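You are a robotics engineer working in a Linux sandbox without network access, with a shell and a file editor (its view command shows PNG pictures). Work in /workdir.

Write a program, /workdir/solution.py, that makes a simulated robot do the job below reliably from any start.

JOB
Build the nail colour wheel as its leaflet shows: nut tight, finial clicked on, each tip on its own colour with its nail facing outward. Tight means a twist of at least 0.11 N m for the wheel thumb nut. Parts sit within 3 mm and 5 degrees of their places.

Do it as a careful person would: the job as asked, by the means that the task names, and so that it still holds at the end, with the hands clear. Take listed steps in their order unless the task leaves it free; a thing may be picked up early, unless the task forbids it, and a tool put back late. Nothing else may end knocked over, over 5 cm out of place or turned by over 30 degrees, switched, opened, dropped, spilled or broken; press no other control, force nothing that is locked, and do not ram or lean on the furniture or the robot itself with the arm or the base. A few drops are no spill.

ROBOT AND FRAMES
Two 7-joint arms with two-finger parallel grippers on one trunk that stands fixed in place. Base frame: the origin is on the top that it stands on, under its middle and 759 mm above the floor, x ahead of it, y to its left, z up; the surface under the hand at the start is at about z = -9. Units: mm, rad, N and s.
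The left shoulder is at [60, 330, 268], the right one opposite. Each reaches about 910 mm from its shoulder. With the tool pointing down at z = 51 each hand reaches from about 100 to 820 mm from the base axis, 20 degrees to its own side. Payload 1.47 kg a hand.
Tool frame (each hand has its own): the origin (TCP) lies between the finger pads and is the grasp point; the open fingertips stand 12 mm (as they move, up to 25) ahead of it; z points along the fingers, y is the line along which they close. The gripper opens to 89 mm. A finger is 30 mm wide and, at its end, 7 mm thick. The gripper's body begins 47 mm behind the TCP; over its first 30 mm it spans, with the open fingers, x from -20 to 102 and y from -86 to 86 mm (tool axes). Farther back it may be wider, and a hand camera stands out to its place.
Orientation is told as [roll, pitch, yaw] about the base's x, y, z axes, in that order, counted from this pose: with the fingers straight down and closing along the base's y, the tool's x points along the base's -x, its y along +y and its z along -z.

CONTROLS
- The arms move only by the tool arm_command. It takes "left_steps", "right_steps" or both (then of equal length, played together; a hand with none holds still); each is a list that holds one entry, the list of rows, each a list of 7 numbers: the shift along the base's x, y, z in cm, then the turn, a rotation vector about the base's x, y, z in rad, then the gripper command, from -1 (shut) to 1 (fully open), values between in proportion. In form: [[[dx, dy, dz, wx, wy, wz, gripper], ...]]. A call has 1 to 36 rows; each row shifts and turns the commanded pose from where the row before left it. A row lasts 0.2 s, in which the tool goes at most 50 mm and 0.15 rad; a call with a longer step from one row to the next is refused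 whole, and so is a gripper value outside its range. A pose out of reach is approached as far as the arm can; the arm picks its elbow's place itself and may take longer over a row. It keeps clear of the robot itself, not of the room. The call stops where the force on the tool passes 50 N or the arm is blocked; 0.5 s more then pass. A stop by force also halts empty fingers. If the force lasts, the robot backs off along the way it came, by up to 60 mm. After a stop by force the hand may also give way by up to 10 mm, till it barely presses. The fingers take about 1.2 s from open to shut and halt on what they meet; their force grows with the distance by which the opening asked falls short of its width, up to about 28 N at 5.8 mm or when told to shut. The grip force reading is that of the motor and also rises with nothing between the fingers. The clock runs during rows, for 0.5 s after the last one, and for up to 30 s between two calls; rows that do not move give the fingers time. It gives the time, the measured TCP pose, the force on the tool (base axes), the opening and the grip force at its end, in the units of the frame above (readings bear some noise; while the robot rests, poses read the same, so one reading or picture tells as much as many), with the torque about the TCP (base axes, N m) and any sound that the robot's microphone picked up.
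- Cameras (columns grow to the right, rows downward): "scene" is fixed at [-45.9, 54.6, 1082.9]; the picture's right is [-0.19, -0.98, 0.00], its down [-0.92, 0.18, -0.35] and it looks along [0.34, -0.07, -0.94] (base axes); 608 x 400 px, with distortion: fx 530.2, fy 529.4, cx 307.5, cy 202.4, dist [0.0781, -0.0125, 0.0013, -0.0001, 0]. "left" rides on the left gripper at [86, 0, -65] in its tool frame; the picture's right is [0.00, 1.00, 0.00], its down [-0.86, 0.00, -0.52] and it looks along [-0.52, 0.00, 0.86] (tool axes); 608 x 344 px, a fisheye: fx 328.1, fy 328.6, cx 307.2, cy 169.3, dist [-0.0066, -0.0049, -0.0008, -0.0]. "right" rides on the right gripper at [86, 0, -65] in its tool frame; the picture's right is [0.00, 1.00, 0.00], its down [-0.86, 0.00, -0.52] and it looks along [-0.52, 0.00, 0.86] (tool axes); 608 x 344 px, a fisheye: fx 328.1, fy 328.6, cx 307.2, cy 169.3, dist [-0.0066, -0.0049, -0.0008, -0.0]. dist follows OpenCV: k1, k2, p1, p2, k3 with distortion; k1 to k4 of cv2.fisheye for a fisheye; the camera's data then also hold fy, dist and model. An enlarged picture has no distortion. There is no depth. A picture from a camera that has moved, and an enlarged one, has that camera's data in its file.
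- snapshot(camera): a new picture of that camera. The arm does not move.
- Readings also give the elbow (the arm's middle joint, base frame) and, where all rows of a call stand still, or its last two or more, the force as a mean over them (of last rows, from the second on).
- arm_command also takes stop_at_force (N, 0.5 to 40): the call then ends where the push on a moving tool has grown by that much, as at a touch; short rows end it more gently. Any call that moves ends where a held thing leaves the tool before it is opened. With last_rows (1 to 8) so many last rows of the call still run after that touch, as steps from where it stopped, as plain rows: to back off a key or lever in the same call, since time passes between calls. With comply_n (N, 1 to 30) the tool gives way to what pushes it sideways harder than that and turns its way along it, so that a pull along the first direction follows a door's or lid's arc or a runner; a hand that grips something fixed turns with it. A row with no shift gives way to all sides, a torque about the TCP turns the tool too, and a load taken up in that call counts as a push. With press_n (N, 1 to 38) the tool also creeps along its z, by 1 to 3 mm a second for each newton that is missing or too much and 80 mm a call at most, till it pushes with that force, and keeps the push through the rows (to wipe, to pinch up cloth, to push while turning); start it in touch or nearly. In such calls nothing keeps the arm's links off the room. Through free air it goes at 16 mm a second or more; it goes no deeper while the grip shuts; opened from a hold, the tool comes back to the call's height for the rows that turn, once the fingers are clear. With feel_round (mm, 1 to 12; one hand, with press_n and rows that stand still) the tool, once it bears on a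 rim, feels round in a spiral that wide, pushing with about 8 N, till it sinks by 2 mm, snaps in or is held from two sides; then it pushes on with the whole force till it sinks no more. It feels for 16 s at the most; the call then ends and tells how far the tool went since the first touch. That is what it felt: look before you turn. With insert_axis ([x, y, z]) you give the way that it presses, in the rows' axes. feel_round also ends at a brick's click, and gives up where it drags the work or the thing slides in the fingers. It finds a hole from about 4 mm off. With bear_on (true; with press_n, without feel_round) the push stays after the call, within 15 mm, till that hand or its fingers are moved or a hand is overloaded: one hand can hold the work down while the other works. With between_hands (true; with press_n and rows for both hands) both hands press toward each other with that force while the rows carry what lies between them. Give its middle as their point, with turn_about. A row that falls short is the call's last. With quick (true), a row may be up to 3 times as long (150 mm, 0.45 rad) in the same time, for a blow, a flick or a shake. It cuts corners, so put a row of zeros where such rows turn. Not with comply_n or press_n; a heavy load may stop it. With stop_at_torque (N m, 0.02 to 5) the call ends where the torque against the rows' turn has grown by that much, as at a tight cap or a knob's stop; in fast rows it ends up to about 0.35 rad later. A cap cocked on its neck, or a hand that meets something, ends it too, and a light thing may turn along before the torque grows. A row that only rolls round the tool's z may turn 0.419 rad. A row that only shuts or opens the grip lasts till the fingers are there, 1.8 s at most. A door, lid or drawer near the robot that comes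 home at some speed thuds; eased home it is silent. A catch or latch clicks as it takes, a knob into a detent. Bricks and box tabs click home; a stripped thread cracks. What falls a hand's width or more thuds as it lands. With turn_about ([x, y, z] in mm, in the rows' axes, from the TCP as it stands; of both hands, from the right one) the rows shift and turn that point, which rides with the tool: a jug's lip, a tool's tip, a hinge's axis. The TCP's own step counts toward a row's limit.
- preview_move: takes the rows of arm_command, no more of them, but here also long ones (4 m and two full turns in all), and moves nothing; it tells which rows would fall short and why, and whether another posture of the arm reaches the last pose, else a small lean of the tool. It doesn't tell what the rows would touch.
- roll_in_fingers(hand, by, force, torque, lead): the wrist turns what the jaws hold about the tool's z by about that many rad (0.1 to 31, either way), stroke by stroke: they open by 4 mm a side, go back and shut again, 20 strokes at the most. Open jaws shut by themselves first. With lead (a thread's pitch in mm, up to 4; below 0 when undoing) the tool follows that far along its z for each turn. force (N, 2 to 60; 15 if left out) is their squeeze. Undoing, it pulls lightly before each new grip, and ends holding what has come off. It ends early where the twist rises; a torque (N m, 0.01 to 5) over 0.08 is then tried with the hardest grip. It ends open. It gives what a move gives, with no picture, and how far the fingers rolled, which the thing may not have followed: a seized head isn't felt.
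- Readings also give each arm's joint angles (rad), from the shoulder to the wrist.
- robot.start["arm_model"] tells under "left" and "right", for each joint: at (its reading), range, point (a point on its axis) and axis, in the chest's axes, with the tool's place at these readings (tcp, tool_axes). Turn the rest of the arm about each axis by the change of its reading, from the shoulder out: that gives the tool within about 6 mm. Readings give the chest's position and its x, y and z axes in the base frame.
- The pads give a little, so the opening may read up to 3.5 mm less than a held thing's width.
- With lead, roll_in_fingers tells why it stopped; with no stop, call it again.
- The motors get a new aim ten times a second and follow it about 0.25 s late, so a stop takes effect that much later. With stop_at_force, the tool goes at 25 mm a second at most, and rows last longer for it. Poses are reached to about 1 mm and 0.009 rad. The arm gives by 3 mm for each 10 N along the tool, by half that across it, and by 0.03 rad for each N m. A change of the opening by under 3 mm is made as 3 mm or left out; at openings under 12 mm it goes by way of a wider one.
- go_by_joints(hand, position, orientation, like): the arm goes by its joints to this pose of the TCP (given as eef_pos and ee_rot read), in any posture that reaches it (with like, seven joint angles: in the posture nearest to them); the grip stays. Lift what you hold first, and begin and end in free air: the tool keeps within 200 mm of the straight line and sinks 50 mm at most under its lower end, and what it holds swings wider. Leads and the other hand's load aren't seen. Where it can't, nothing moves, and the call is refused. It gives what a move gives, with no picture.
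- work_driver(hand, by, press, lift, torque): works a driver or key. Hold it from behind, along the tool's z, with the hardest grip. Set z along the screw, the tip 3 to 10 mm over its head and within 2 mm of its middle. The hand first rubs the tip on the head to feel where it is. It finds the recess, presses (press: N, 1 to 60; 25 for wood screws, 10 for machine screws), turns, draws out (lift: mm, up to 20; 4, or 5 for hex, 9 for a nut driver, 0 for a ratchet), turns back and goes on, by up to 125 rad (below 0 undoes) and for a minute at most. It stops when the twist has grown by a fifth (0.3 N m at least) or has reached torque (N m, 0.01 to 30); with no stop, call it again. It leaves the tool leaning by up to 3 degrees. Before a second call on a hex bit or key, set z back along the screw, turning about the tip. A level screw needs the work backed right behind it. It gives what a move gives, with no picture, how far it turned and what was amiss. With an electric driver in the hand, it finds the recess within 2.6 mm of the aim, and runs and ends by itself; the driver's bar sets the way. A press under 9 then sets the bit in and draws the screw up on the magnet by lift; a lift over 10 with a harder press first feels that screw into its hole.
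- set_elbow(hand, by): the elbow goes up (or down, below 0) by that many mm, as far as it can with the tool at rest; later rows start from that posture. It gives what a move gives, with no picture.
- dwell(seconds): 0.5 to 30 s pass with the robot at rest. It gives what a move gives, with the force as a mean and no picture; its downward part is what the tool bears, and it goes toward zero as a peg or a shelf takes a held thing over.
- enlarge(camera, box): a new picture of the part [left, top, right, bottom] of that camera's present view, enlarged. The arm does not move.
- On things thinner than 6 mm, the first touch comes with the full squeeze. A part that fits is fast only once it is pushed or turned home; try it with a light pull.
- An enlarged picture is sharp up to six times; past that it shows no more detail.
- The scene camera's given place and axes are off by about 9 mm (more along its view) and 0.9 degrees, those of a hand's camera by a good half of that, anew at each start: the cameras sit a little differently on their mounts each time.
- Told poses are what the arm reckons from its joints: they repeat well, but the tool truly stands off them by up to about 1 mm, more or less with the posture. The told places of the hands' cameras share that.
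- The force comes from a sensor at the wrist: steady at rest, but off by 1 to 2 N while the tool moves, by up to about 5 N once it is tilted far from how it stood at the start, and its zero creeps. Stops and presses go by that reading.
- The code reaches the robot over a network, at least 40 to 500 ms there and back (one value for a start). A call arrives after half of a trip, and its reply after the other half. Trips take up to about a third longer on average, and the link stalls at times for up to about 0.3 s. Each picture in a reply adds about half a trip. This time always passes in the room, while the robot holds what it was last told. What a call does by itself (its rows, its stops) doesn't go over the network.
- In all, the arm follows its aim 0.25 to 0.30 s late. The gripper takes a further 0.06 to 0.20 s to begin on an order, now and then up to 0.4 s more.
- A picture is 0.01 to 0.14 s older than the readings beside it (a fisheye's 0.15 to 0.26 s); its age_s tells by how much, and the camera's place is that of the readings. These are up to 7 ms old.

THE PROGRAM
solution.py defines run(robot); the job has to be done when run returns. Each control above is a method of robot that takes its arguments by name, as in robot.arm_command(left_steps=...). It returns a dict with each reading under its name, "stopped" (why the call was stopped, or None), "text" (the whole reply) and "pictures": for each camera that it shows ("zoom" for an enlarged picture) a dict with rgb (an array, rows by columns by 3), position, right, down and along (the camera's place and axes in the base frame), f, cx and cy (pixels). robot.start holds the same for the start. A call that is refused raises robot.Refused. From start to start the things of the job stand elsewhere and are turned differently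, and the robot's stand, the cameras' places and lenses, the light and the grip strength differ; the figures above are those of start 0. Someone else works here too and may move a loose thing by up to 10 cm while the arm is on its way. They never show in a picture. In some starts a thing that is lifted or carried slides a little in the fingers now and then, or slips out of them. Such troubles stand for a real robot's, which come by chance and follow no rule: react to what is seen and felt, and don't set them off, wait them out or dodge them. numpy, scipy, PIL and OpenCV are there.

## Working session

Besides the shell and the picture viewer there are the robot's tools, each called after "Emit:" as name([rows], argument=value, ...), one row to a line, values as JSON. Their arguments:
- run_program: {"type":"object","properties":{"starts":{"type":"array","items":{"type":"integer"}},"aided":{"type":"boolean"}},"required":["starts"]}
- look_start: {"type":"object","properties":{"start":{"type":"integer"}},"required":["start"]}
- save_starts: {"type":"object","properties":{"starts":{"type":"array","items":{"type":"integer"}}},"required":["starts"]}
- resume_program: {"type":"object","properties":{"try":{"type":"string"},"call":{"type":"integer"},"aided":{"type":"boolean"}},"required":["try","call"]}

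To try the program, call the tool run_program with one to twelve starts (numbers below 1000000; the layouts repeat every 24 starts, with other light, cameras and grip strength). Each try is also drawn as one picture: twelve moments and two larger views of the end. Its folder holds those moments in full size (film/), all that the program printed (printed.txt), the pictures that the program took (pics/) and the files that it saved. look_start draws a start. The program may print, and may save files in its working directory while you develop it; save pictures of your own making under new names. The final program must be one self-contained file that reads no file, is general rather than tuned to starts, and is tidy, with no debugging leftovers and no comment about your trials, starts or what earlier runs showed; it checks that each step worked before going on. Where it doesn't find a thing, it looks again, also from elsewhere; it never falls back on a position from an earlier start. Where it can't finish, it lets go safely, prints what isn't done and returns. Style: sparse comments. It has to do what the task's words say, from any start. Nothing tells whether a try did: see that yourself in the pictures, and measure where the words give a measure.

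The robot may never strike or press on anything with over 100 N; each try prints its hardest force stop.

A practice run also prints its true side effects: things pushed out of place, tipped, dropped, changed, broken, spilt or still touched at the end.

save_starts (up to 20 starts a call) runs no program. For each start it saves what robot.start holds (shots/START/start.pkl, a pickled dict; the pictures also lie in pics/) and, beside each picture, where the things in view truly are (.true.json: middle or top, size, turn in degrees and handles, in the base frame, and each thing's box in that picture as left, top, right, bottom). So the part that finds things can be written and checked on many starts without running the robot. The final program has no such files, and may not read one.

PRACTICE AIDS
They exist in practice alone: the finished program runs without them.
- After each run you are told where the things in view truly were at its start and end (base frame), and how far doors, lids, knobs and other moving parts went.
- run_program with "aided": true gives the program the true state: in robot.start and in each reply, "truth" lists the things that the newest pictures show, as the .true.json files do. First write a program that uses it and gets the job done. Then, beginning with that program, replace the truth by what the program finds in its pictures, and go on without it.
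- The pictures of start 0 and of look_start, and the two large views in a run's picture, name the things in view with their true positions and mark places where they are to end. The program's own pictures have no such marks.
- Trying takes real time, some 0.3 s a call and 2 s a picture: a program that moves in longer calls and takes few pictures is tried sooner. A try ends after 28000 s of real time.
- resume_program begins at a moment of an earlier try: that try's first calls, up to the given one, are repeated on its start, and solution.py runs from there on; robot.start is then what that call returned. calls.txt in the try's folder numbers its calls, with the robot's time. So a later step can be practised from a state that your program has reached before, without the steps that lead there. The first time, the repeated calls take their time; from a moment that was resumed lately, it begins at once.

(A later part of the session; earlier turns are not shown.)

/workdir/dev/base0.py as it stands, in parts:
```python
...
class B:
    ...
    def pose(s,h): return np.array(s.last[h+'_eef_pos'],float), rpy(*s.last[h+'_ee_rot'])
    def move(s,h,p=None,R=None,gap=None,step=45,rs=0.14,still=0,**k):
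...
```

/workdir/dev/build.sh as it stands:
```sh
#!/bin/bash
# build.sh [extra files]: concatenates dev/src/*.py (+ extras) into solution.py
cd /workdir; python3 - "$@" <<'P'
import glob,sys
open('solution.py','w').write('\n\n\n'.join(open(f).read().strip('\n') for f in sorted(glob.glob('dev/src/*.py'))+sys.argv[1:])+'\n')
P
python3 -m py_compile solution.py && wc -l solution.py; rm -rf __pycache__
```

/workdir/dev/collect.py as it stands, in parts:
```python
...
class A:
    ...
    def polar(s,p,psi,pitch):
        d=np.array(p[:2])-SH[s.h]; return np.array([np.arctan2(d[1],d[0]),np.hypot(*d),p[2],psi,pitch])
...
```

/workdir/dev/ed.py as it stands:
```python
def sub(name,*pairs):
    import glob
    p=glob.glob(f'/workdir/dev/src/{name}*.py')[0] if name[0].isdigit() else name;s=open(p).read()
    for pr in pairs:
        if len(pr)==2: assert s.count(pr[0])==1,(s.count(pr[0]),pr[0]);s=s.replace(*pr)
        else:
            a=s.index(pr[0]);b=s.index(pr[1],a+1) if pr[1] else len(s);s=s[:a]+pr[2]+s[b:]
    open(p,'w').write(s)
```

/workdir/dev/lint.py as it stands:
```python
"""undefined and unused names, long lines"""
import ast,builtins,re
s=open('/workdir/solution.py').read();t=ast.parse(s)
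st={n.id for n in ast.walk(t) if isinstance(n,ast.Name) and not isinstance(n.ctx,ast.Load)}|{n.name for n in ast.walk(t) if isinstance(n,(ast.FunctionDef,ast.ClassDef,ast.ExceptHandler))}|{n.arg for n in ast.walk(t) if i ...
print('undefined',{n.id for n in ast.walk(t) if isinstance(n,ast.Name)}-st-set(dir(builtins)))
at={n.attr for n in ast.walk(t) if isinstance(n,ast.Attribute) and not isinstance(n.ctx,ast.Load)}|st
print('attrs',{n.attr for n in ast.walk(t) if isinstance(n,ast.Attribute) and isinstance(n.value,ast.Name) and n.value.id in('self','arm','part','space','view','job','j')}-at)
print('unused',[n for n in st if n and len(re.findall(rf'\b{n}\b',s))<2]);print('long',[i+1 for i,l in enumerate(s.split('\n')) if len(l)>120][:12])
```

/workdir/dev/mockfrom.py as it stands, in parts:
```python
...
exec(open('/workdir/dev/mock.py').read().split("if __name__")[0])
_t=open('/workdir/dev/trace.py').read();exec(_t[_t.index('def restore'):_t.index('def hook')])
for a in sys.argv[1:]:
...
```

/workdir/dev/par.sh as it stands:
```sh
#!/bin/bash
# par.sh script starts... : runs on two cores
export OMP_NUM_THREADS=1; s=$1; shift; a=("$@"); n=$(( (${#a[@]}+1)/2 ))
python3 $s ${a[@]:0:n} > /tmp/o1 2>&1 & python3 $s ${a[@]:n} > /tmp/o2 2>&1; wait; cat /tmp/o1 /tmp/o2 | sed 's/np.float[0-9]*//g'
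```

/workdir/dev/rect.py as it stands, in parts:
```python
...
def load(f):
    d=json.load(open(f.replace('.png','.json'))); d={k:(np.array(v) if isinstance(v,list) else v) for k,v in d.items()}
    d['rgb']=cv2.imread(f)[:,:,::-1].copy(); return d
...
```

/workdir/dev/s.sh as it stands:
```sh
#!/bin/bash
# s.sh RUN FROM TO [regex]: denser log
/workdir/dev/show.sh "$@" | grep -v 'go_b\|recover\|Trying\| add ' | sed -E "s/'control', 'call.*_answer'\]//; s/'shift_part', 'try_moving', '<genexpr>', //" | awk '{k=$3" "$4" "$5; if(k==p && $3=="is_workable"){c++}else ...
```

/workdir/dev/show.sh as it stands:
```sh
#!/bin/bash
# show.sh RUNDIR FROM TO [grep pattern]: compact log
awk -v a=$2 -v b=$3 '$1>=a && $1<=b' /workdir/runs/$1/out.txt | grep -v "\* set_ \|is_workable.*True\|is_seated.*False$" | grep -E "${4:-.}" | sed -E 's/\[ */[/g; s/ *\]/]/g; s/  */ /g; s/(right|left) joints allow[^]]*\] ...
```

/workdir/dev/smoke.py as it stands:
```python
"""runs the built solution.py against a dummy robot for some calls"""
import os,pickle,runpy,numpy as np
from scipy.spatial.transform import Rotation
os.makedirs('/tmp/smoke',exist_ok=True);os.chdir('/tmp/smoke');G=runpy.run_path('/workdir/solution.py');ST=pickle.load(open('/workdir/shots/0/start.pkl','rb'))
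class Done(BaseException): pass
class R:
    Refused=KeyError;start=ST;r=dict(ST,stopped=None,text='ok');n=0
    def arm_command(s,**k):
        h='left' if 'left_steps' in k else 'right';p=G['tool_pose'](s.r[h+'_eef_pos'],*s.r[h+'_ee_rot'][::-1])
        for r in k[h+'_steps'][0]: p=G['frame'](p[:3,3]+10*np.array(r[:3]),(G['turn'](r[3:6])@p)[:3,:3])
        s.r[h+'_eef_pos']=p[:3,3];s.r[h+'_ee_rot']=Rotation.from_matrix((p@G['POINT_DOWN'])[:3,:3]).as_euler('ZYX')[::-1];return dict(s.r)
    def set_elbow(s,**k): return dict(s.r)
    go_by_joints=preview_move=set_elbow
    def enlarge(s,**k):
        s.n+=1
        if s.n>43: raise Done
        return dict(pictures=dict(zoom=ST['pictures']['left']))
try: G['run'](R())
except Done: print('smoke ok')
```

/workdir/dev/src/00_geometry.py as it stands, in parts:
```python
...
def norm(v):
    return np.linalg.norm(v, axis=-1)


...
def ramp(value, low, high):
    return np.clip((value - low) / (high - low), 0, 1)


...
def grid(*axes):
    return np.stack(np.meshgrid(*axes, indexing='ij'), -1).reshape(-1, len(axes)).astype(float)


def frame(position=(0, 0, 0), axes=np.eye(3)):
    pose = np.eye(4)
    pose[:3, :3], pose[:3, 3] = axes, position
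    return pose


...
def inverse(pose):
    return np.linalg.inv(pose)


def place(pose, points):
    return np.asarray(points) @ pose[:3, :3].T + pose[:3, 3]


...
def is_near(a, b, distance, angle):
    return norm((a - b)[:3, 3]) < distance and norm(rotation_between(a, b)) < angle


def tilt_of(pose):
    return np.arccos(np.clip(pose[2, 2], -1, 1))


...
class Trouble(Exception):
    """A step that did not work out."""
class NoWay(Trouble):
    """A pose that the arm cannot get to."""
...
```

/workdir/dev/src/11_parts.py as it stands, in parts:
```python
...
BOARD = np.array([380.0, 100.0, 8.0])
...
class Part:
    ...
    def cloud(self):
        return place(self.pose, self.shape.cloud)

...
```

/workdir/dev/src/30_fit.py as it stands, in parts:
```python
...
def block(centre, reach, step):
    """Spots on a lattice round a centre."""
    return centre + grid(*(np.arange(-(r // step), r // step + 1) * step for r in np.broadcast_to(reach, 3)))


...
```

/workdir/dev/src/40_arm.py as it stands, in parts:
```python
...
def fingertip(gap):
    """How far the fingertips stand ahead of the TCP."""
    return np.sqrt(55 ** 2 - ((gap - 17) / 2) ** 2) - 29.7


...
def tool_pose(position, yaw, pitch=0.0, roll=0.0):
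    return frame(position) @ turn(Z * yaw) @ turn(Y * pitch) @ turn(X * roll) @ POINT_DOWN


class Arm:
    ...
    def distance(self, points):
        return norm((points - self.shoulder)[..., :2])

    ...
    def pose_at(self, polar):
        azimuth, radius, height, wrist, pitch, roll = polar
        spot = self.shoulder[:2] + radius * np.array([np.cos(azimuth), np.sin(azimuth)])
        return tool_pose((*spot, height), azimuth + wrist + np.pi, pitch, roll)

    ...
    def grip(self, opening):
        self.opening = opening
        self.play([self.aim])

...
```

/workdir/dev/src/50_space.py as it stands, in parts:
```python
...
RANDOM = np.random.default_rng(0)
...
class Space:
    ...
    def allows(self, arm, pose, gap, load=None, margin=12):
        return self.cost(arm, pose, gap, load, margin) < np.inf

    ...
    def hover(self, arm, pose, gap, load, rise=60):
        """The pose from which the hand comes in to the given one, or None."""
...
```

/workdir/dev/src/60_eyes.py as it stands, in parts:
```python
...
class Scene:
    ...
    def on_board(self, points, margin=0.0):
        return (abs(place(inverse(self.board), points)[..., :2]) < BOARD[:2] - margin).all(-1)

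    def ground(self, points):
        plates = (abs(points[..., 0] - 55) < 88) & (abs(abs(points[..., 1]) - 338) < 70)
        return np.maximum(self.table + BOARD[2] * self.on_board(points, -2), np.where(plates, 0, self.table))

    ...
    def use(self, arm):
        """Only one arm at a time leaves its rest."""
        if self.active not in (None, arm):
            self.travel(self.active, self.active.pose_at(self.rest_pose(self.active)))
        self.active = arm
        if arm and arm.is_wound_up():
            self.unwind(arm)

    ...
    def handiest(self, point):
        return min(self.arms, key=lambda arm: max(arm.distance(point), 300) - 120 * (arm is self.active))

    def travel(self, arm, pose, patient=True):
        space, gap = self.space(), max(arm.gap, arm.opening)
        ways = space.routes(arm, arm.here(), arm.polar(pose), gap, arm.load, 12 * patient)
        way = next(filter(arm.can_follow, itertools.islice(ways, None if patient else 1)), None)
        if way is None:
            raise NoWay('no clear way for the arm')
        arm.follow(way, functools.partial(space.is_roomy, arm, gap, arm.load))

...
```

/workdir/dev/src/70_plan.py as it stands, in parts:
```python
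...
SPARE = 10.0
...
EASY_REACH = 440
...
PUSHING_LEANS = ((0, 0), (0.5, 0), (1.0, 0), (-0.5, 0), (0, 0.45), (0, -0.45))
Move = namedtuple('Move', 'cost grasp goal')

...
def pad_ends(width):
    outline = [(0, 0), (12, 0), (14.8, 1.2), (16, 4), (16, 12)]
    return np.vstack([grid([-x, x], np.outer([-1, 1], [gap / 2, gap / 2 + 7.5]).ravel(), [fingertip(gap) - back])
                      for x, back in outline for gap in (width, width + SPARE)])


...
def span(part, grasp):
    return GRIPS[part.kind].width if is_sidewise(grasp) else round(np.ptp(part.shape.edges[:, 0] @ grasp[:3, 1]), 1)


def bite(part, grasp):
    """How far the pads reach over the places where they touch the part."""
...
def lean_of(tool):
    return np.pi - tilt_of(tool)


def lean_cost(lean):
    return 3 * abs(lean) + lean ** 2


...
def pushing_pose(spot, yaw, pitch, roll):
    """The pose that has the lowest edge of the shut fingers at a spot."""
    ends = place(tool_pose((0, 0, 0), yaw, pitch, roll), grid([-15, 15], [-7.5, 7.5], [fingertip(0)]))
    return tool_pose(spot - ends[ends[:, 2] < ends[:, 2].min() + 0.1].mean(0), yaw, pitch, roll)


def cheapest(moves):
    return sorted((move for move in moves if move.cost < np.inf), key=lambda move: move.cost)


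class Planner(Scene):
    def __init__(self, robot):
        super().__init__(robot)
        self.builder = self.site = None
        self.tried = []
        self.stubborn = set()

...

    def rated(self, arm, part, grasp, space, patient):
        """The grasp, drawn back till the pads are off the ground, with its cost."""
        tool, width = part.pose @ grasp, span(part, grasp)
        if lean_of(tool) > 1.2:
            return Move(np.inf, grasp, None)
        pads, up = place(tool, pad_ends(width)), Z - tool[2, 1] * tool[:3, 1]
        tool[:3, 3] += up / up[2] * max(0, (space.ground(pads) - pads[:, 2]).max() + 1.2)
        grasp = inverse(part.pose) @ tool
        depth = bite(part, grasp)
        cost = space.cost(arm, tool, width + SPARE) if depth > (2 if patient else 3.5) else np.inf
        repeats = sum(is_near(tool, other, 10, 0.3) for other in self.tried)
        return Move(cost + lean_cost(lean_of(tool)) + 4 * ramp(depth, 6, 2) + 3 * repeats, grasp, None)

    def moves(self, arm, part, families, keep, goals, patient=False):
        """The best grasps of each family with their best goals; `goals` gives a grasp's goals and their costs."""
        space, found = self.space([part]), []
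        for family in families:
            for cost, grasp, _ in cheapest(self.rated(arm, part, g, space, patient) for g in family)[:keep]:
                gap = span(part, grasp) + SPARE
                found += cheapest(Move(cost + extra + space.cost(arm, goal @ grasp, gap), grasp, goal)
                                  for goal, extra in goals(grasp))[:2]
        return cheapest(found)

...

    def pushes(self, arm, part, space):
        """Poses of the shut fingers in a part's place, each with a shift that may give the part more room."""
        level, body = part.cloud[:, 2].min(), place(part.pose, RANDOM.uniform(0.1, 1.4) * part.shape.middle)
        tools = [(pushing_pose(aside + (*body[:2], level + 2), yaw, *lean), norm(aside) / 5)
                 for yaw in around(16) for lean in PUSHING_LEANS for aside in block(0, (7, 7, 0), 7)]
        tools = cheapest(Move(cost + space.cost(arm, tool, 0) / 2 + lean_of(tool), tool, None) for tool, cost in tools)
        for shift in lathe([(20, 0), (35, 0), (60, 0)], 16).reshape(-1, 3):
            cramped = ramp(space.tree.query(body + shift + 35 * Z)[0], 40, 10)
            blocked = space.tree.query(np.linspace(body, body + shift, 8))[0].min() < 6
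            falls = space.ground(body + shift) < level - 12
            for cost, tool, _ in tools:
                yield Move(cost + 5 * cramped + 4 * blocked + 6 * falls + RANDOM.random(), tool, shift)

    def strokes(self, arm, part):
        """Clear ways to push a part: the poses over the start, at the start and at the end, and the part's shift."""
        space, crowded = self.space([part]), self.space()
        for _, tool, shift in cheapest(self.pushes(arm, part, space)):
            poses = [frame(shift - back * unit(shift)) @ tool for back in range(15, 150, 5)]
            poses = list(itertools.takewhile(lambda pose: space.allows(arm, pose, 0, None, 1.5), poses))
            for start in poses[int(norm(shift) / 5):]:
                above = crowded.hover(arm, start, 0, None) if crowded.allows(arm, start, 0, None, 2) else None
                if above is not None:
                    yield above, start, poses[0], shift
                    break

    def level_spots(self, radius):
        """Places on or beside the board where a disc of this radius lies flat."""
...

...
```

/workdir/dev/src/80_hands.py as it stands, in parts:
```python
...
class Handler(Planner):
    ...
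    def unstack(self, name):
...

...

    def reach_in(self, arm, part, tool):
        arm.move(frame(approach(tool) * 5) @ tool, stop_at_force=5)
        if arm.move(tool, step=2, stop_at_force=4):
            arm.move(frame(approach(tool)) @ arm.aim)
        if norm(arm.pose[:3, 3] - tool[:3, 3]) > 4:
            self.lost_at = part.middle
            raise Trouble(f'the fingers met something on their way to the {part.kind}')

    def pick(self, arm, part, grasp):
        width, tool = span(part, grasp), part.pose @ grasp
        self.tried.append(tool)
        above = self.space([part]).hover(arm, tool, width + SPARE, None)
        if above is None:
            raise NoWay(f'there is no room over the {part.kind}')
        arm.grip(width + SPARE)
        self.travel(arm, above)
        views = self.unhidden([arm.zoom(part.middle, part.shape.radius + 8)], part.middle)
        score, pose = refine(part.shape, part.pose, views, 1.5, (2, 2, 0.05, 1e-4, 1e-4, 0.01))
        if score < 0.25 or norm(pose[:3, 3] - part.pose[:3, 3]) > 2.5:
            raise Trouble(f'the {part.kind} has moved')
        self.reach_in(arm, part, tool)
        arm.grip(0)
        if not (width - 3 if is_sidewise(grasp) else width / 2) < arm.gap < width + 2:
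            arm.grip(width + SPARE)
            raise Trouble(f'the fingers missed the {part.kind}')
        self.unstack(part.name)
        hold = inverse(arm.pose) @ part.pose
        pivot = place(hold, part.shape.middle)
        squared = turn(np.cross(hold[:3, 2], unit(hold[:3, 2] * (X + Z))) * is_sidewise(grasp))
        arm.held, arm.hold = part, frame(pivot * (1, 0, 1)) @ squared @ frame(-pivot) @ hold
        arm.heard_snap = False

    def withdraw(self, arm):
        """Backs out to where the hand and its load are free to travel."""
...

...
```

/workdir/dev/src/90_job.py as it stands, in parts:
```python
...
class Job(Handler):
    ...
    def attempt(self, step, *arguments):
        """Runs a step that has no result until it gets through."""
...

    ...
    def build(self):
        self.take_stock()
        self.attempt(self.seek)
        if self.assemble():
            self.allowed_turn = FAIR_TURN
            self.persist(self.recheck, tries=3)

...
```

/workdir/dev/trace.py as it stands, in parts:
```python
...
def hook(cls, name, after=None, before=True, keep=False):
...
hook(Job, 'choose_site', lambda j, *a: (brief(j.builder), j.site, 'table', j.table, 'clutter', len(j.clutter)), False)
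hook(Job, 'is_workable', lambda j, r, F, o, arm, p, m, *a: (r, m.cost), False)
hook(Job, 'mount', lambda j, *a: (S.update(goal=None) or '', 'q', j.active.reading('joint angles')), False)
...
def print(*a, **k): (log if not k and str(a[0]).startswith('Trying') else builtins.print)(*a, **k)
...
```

View /workdir/runs/032_start188/film.png

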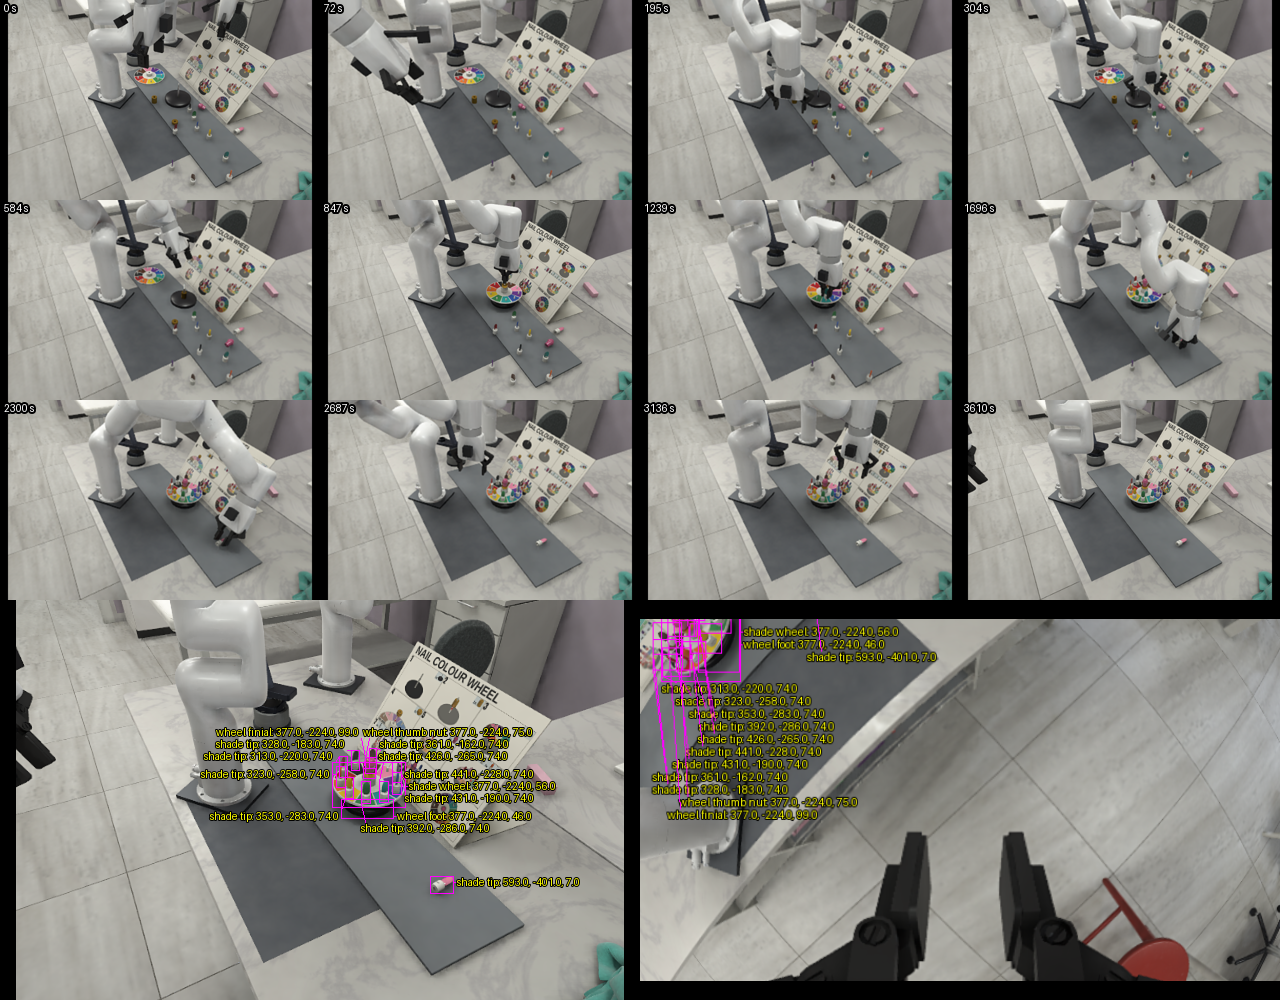

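```bash
cd /workdir && cat > /tmp/a.py <<'E'
import glob,pickle,re,numpy as np
for f in sorted(glob.glob('/workdir/runs/03*/state_end.pkl')):
    r=f.split('/')[-2];s=pickle.load(open(f,'rb'));t=open(f.replace('state_end.pkl','out.txt')).read()
    m=re.findall(r'-> foot\[[^\]]*?([-\d.]+) *\]t0 [\d.]+ err\[[^\]]*?([-\d.]+) *\] T0',t)
    true=float(m[-1][0])-float(m[-1][1])-47 if m else None
    top=s['table']+8;fz=s['parts']['foot'][2,3]
    print(r[9:],f'{top-fz:+.1f}',f'({fz-true:+.1f})' if m else '',end=' | ')
E
python3 /tmp/a.py; grep -m2 "choose_site\|examine.*foot" runs/031_start158/out.txt | cut -c1-150; grep -c "met something" runs/03*/out.txt | grep -v ":0"
```

```text
1009 +0.4  | 1010 +1.0  | 1012 +1.7  | 1013 +1.1  | 1014 +0.1  | 1016 +1.2  | 1018 +0.2  | 1021 -0.1  | 1025 +0.5  | 1031 -0.2  | 144 +2.5 (+0.2) | 147 +1.2 (-0.3) | 151 +0.9 (-2.7) | 153 +0.4 (-0.3) | 155 +0.3 (+0.4) | 156 +0.2 (-1.7) | 158 -0.4 (-0.3) | 159 +0.8 (+0.2) | 162 +0.8 (-0.3) | 163 +0.5 (-1.0) | 164 +0.2 (-1.7) | 166 -0.4 (-0.8) | 168 -1.1 (+0.6) | 171 -1.5 (-1.1) | 173 +0.3 (-0.9) | 175 +0.5 (-0.8) | 177 -0.6 (-0.2) | 179 +1.0 (-0.1) | 180 +2.1 (-1.2) | 182 -1.1 (+0.3) | 184 +1.1 (-0.2) | 186 -2.1 (+0.7) | 188 -3.1 (-0.9) | 190 +1.1 (-1.1) |  220    353   examine r [ 339. -349.   45.] foot -> foot[ 338.5 -349.7   44.3]t0 0.64 err[-0.5  0.3 -0.7] T0
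 220    353   choose_site  r [ 372.1 -435.2   -2.7] table -10.71 clutter 181
runs/031_start147/out.txt:16
runs/032_start184/out.txt:2
runs/032_start188/out.txt:72
```

```bash
cd /workdir && grep -B2 -A1 "!! Trouble the fingers met" runs/031_start147/out.txt | sed -E "s/ in \[.*//; s/  */ /g; s/ q \[.*//; s/stopped in row.*//" | cut -c1-170 | head -26; echo; W=150 dev/s.sh 032_start171 520 555 | grep -v is_work | head; echo;  W=190 dev/s.sh 032_start182 1050 1064 | grep -v is_work | head -5
```

```text
1115 1912 * arm_ stop_=5 [414. 340.1 25.2] F [-0.2 0.5 0.8] left joints allow a turn about the tool's z of: [5.061, -1.92] | 
1116 1915 * arm_ stop_=4 [413.9 340.1 25.2] F [-0.5 0.5 0.7] left joints allow a turn about the tool's z of: [5.061, -1.92] | 
1117 1918 !! Trouble the fingers met something on their way to the tip
1117 1918 Trying again: the fingers met something on their way to the tip
--
1164 1993 examine l [438. 353. 2.] tip -> red[437.4 353. 2.7]t90 0.6 err[0.4 0. 1.7] T90
1170 2006 * arm_ stop_=4 [422.3 312.8 25.4] F [-0.3 0.4 0.8] left joints allow a turn about the tool's z of: [1.396, -5.411] | 
1171 2009 !! Trouble the fingers met something on their way to the tip
1171 2009 Trying again: the fingers met something on their way to the tip
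--
1185 2028 examine l [437. 353. 3.] tip -> red[437.5 353.1 2.4]t90 0.65 err[0.5 0.1 1.4] T90
1191 2039 * arm_ stop_=4 [401.8 332.8 25.4] F [0.2 0.5 0.6] left joints allow a turn about the tool's z of: [3.84, -2.269] | 
1192 2042 !! Trouble the fingers met something on their way to the tip
1192 2042 Trying again: the fingers met something on their way to the tip
--
1212 2070 * arm_ stop_=5 [419.8 312.7 25.3] F [0. 0.5 0.9] left joints allow a turn about the tool's z of: [1.396, -5.411] | 
1213 2073 * arm_ stop_=4 [419.6 312.7 25.3] F [-0.6 0.7 1.2] left joints allow a turn about the tool's z of: [1.396, -5.411] | 
1214 2076 !! Trouble the fingers met something on their way to the tip
1214 2076 Trying again: the fingers met something on their way to the tip
--
1262 2146 examine l [440. 356. 2.] tip -> red[439.7 355.9 2. ]t92 0.6 err[ 0.7 -0.1 1. ] T92
1268 2160 * arm_ stop_=4 [437.6 403.8 25.3] F [-0.3 0.5 1.4] left joints allow a turn about the tool's z of: [1.222, -5.585] | 
1269 2163 !! Trouble the fingers met something on their way to the tip
1269 2163 Trying again: the fingers met something on their way to the tip
--
1779 2944 examine l [441. 368. 2.] tip -> red[440.6 367.8 2.3]t90 0.66 err[ 0.6 -0.2 0.3] T90

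 525 728 examine l [239 46 17] collar -> collar[239.1 46 17.6]t0 0.72 err[0.1 -0 -0.4] T180
 535 748 !! Trouble the fingers missed the collar in ['pick'] ([-1.01, 335.76, 45.16, 1.36, 0.0, -0.0], array([0.4, -0.1, 0.7, 2.7, 0.1, 0.5, 1.3]))
 535 748 pick l collar[239.1 46 17.6]t0 0.68 [0.4 0 -0] polar [-1.01, 335.76, 45.16, 1.36, 0.0, -0.0] bite 12.0 gap 34.0 q [0.4 -0.1 0.7 2.7 0.1 0.5 1
 539 753 shift_part collar[239.1 46 17.6]t0
 551 767 examine l [239 46 18] collar -> 0.05 
 551 767 !! Trouble the collar is no longer in its place in ['try_plan', 'locate'] ([-1.15, 250.92, 126.44, -
 552 769 seek 

1058 1521 examine r [535 -310 32] tip -> pink[535.1 -309.7 31.8]t0 0.56 err[-0.9 -1.7 0.8] yaw-0.3 T0
1060 1525 !! NoWay the arm fell short of its pose in ['pick', 'grip', 'play'] ([0.24, 423.29, 148.1, 0.33, 0.0, -0.01], array([0.1, -0 , 0.1, 2.3, 0 , 0.9, -0.4]))
1060 1525 pick r pink[535.1 -309.7 31.8]t0 polar [0.24, 423.29, 148.1, 0.33, 0.0, -0.01] bite 10.0 gap 30.7 q [0.1 -0 0.1 2.3 0 0.9 -0.4]
1062 1528 unwind r
```

```bash
cd /workdir && cat > /tmp/e.py <<'E'
from ed import sub
sub('70',("""        self.tried = []
""","""        self.tried, self.balked = [], []
"""),
("    def rated(","    def moves(","""    def afloat(self, part):
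        \"\"\"By how much the camera's error has a lying part hover over the ground.\"\"\"
        lowest = part.cloud[part.cloud[:, 2].argmin()]
        height = lowest[2] - self.ground(lowest)
        return height if abs(height) < 4 and tilt_of(part.pose) > 0.6 else 0.0

    def rated(self, arm, part, grasp, space, patient):
        \"\"\"The grasp, drawn back till the pads are off the ground, with its cost.\"\"\"
        if lean_of(part.pose @ grasp) > 1.2:
            return Move(np.inf, grasp, None)
        resting = frame(-self.afloat(part) * Z) @ part.pose
        tool, width = resting @ grasp, span(part, grasp)
        pads, up = place(tool, pad_ends(width)), Z - tool[2, 1] * tool[:3, 1]
        tool[:3, 3] += up / up[2] * max(0, (space.ground(pads) - pads[:, 2]).max() + 1.2)
        depth = bite(part, inverse(resting) @ tool)
        repeats, failures = (sum(is_near(tool, other, 10, 0.3) for other in poses) for poses in (self.tried, self.balked))
        is_hopeful = depth > 2 and failures < 4 if patient else depth > 3.5 and failures < 2
        cost = space.cost(arm, tool, width + SPARE) if is_hopeful else np.inf
        cost += lean_cost(lean_of(tool)) + 4 * ramp(depth, 6, 2) + 3 * repeats
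        return Move(cost, inverse(part.pose) @ tool, None)

"""),
("""        level, body = part.cloud[:, 2].min(), place(part.pose, RANDOM.uniform(0.1, 1.4) * part.shape.middle)
        tools = [(pushing_pose(aside + (*body[:2], level + 2), yaw, *lean), norm(aside) / 5)
                 for yaw in around(16) for lean in PUSHING_LEANS for aside in block(0, (7, 7, 0), 7)]
        tools = cheapest(Move(cost + space.cost(arm, tool, 0) / 2 + lean_of(tool), tool, None) for tool, cost in tools)
""","""        body = place(part.pose, RANDOM.uniform(0.1, 1.4) * part.shape.middle)
        level = part.cloud[:, 2].min() - self.afloat(part)
        heights = [level + 2] + [level + 2 + BOARD[2]] * bool(self.on_board(body, -40) and level < self.table + 4)
        tools = [(pushing_pose(aside + (*body[:2], height), yaw, *lean), norm(aside) / 5) for height in heights
                 for yaw in around(16) for lean in PUSHING_LEANS for aside in block(0, (7, 7, 0), 7)]
        tools = cheapest(Move(cost + space.cost(arm, tool, 0) / 2 + lean_of(tool), tool, None)
                         for tool, cost in tools if self.is_off_ground(tool))
"""),
("""    def pushes(self""","""    def is_off_ground(self, tool):
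        ends = place(tool, SHUT_ENDS)
        return (ends[:, 2] > self.ground(ends)).all()

    def pushes(self"""),
("""            poses = list(itertools.takewhile(lambda pose: space.allows(arm, pose, 0, None, 1.5), poses))
""","""            poses = list(itertools.takewhile(
                lambda pose: self.is_off_ground(pose) and space.allows(arm, pose, 0, None, 1.5), poses))
"""),
("place(tool_pose((0, 0, 0), yaw, pitch, roll), grid([-15, 15], [-7.5, 7.5], [fingertip(0)]))","place(tool_pose((0, 0, 0), yaw, pitch, roll), SHUT_ENDS)"),
("Move = namedtuple(","SHUT_ENDS = grid([-15, 15], [-7.5, 7.5], [fingertip(0)])\nMove = namedtuple("),
("""        repeats, failures = (sum(is_near(tool, other, 10, 0.3) for other in poses) for poses in (self.tried, self.balked))
""","""        repeats, failures = (sum(is_near(tool, old, 10, 0.3) for old in poses) for poses in (self.tried, self.balked))
"""))
sub('80',("""        self.reach_in(arm, part, tool)
        arm.grip(0)
""","""        self.balked.append(tool)
        self.reach_in(arm, part, tool)
        arm.grip(0)
"""),
("""        self.unstack(part.name)
        hold =""","""        self.balked.pop()
        self.unstack(part.name)
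        hold ="""),
("""    def reach_in(self""","""    def feel_board(self):
        \"\"\"The cameras give the board's height to a few millimetres only, so a fingertip touches it.\"\"\"
        arm, space, spots = self.handiest(self.board[:3, 3]), self.space(), self.level_spots(30)
        spots = spots[self.on_board(spots) & (space.tree.query(spots)[0] > 60)]
        for spot in sorted(spots, key=lambda spot: abs(arm.distance(spot) - EASY_REACH)):
            tool = arm.pose_at([*arm.polar(frame(spot + fingertip(0) * Z))[:3], 0, 0, 0])
            above = space.hover(arm, tool, 0, None) if space.allows(arm, tool, 0, None, 20) else None
            if above is not None:
                break
        else:
            raise NoWay('there is no room to touch the board')
        self.use(arm)
        arm.grip(0)
        self.travel(arm, above)
        is_early = arm.move(frame(7 * Z) @ tool, stop_at_force=5)
        if is_early or not arm.move(frame(-7 * Z) @ tool, step=1, stop_at_force=4):
            raise Trouble('the board was not felt where it is seen')
        self.table += arm.pose[2, 3] - tool[2, 3]
        self.withdraw(arm)

    def reach_in(self"""))
sub('90',("""        self.attempt(self.seek)
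""","""        self.attempt(self.seek)
        self.attempt(self.feel_board)
"""))
sub('/workdir/dev/trace.py',("hook(Job, 'is_workable'","hook(Job, 'feel_board', lambda j, r, F, o: (j.active.name, j.active.pose[:2, 3], 'table', o['table'], '->', j.table), False)\nhook(Job, 'is_workable'"))
E
PYTHONPATH=dev python3 /tmp/e.py; dev/build.sh; python3 dev/lint.py; cat dev/mockfrom.py | head -30; grep -h "stop_=[45] .*TOUCH" <(W=120 dev/s.sh 031_start147 1100 1300) | head -3;  grep -m1 "err.*T0" runs/031_start147/out.txt | cut -c1-140
```

```text
2379 solution.py
undefined set()
attrs set()
unused []
long []
"""mockfrom.py RUN:CALL:NAME...: planner test from a saved state"""
exec(open('/workdir/dev/mock.py').read().split("if __name__")[0])
_t=open('/workdir/dev/trace.py').read();exec(_t[_t.index('def restore'):_t.index('def hook')])
for a in sys.argv[1:]:
    run,n,name=a.split(':');rb=R();rb.w=0;J=M(rb);J.mc=[];J.n=0;O=[];ALL=True;t0=time.time()
    restore(J,pickle.load(open(f'/workdir/runs/{run}/state_{n}.pkl','rb')))
    for x in J.arms: rb.put(x.name,x.aim)
    for x in J.arms: x.reply=dict(rb.r)
    print(a,J.persist(J.add,name,tries=6),*O,f'{time.time()-t0:.0f}s',flush=True)
1115 1912 * stop_=5 [414 340.1 25.2] F [-0.2 0.5 0.8] TOUCH
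1116 1915 * stop_=4 [413.9 340.1 25.2] F [-0.5 0.5 0.7] TOUCH
1138 1954 * stop_=5 [448.4 340.8 20.6] F [0.2 -0.3 0.6] TOUCH
  97    162  examine r [ 62. -47.  15.] -> orange[ 64.1 -48.1  17.6]t0 0.53 err[ 0.1 -0.1  0.6] yaw0.4 T0
```

```bash
cd /workdir; ls runs/031_start147/ | grep "state_11"; timeout 560 dev/par.sh dev/mock.py 24 25 26 28 30 31 32 33 34 37 38 40 41 46 | cut -c1-200
```

```text
state_1101.pkl
state_1119.pkl
state_1153.pkl
state_1173.pkl
state_1194.pkl
24 15/15 n19 28s/999 mc4 [the board was not felt where it is seen] tip91(r740 l16 b4.5 c30)>90/l15
25 15/15 n20 40s/1024 mc4 [the board was not felt where it is seen] tip92(r604 l2 b7.1 c16)>90/l0 tip90(r704 l15 b2.3 c10)>90/l0
26 15/15 n18 34s/988 mc5 [the board was not felt where it is seen]
28 15/15 n21 42s/1051 mc4 [the board was not felt where it is seen] fin79(r441 l15 b5.3 c8)>79/l4 tip90(r668 l0 b6.8 c21)>90/l0 tip90(r507 l0 b7.0 c30)>90/l0
30 15/15 n20 44s/1088 mc4 [the board was not felt where it is seen] tip90*(r645 l0 b6.8 c30)>90/l0
31 15/15 n19 43s/977 mc4 [the board was not felt where it is seen] fin77(r412 l13 b3.5 c8E0)>79/l11
32 15/15 n21 47s/1117 mc4 [the board was not felt where it is seen] tip91*(r699 l8 b5.1 c30)>90/l0
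33 15/15 n22 40s/1343 mc4 [the board was not felt where it is seen] tip90*(r640 l0 b6.7 c30)>90/l0 tip90(r163 l30 b6.2 c14)>90/l30 tip90(r325 l31 b4.0 c8)>90/l30
34 14/14 n19 41s/1053 mc3 [the board was not felt where it is seen] fin77(r375 l20 b3.5 c6)>79/l11
37 15/15 n21 39s/1099 mc4 [the board was not felt where it is seen] tip91(r620 l1 b6.9 c30)>90/l0
38 15/15 n19 44s/992 mc5 [the board was not felt where it is seen] fin77(r427 l13 b5.9 c6E0)>79/l11
40 15/15 n17 29s/942 mc4 [the board was not felt where it is seen] fin79(r433 l11 b3.8 c2E0)>79/l11
41 15/15 n18 31s/962 mc3 [the board was not felt where it is seen] fin112*(r538 l22 b4.7 c7E0)>79/l11
46 15/15 n17 31s/1009 mc3 [the board was not felt where it is seen]
```

```bash
cd /workdir && timeout 300 python3 dev/mockfrom.py 031_start147:1101:red 2>&1 | tail -2 | cut -c1-300; dev/build.sh dev/trace.py && python3 dev/smoke.py; mkdir -p dev/keep/v4 && cp dev/src/*.py dev/keep/v4/
```

```text
031_start147:1101:red True tip90(r379 l11 b3.2 c10E20)>90/l4 tip90(r341 l0 b7.0 c30)>90/l0 tip90(r435 l60 b6.6 c20)>0/l30 tip0(r406 l0 b10.0 c30) 12s
2494 solution.py
smoke ok
```

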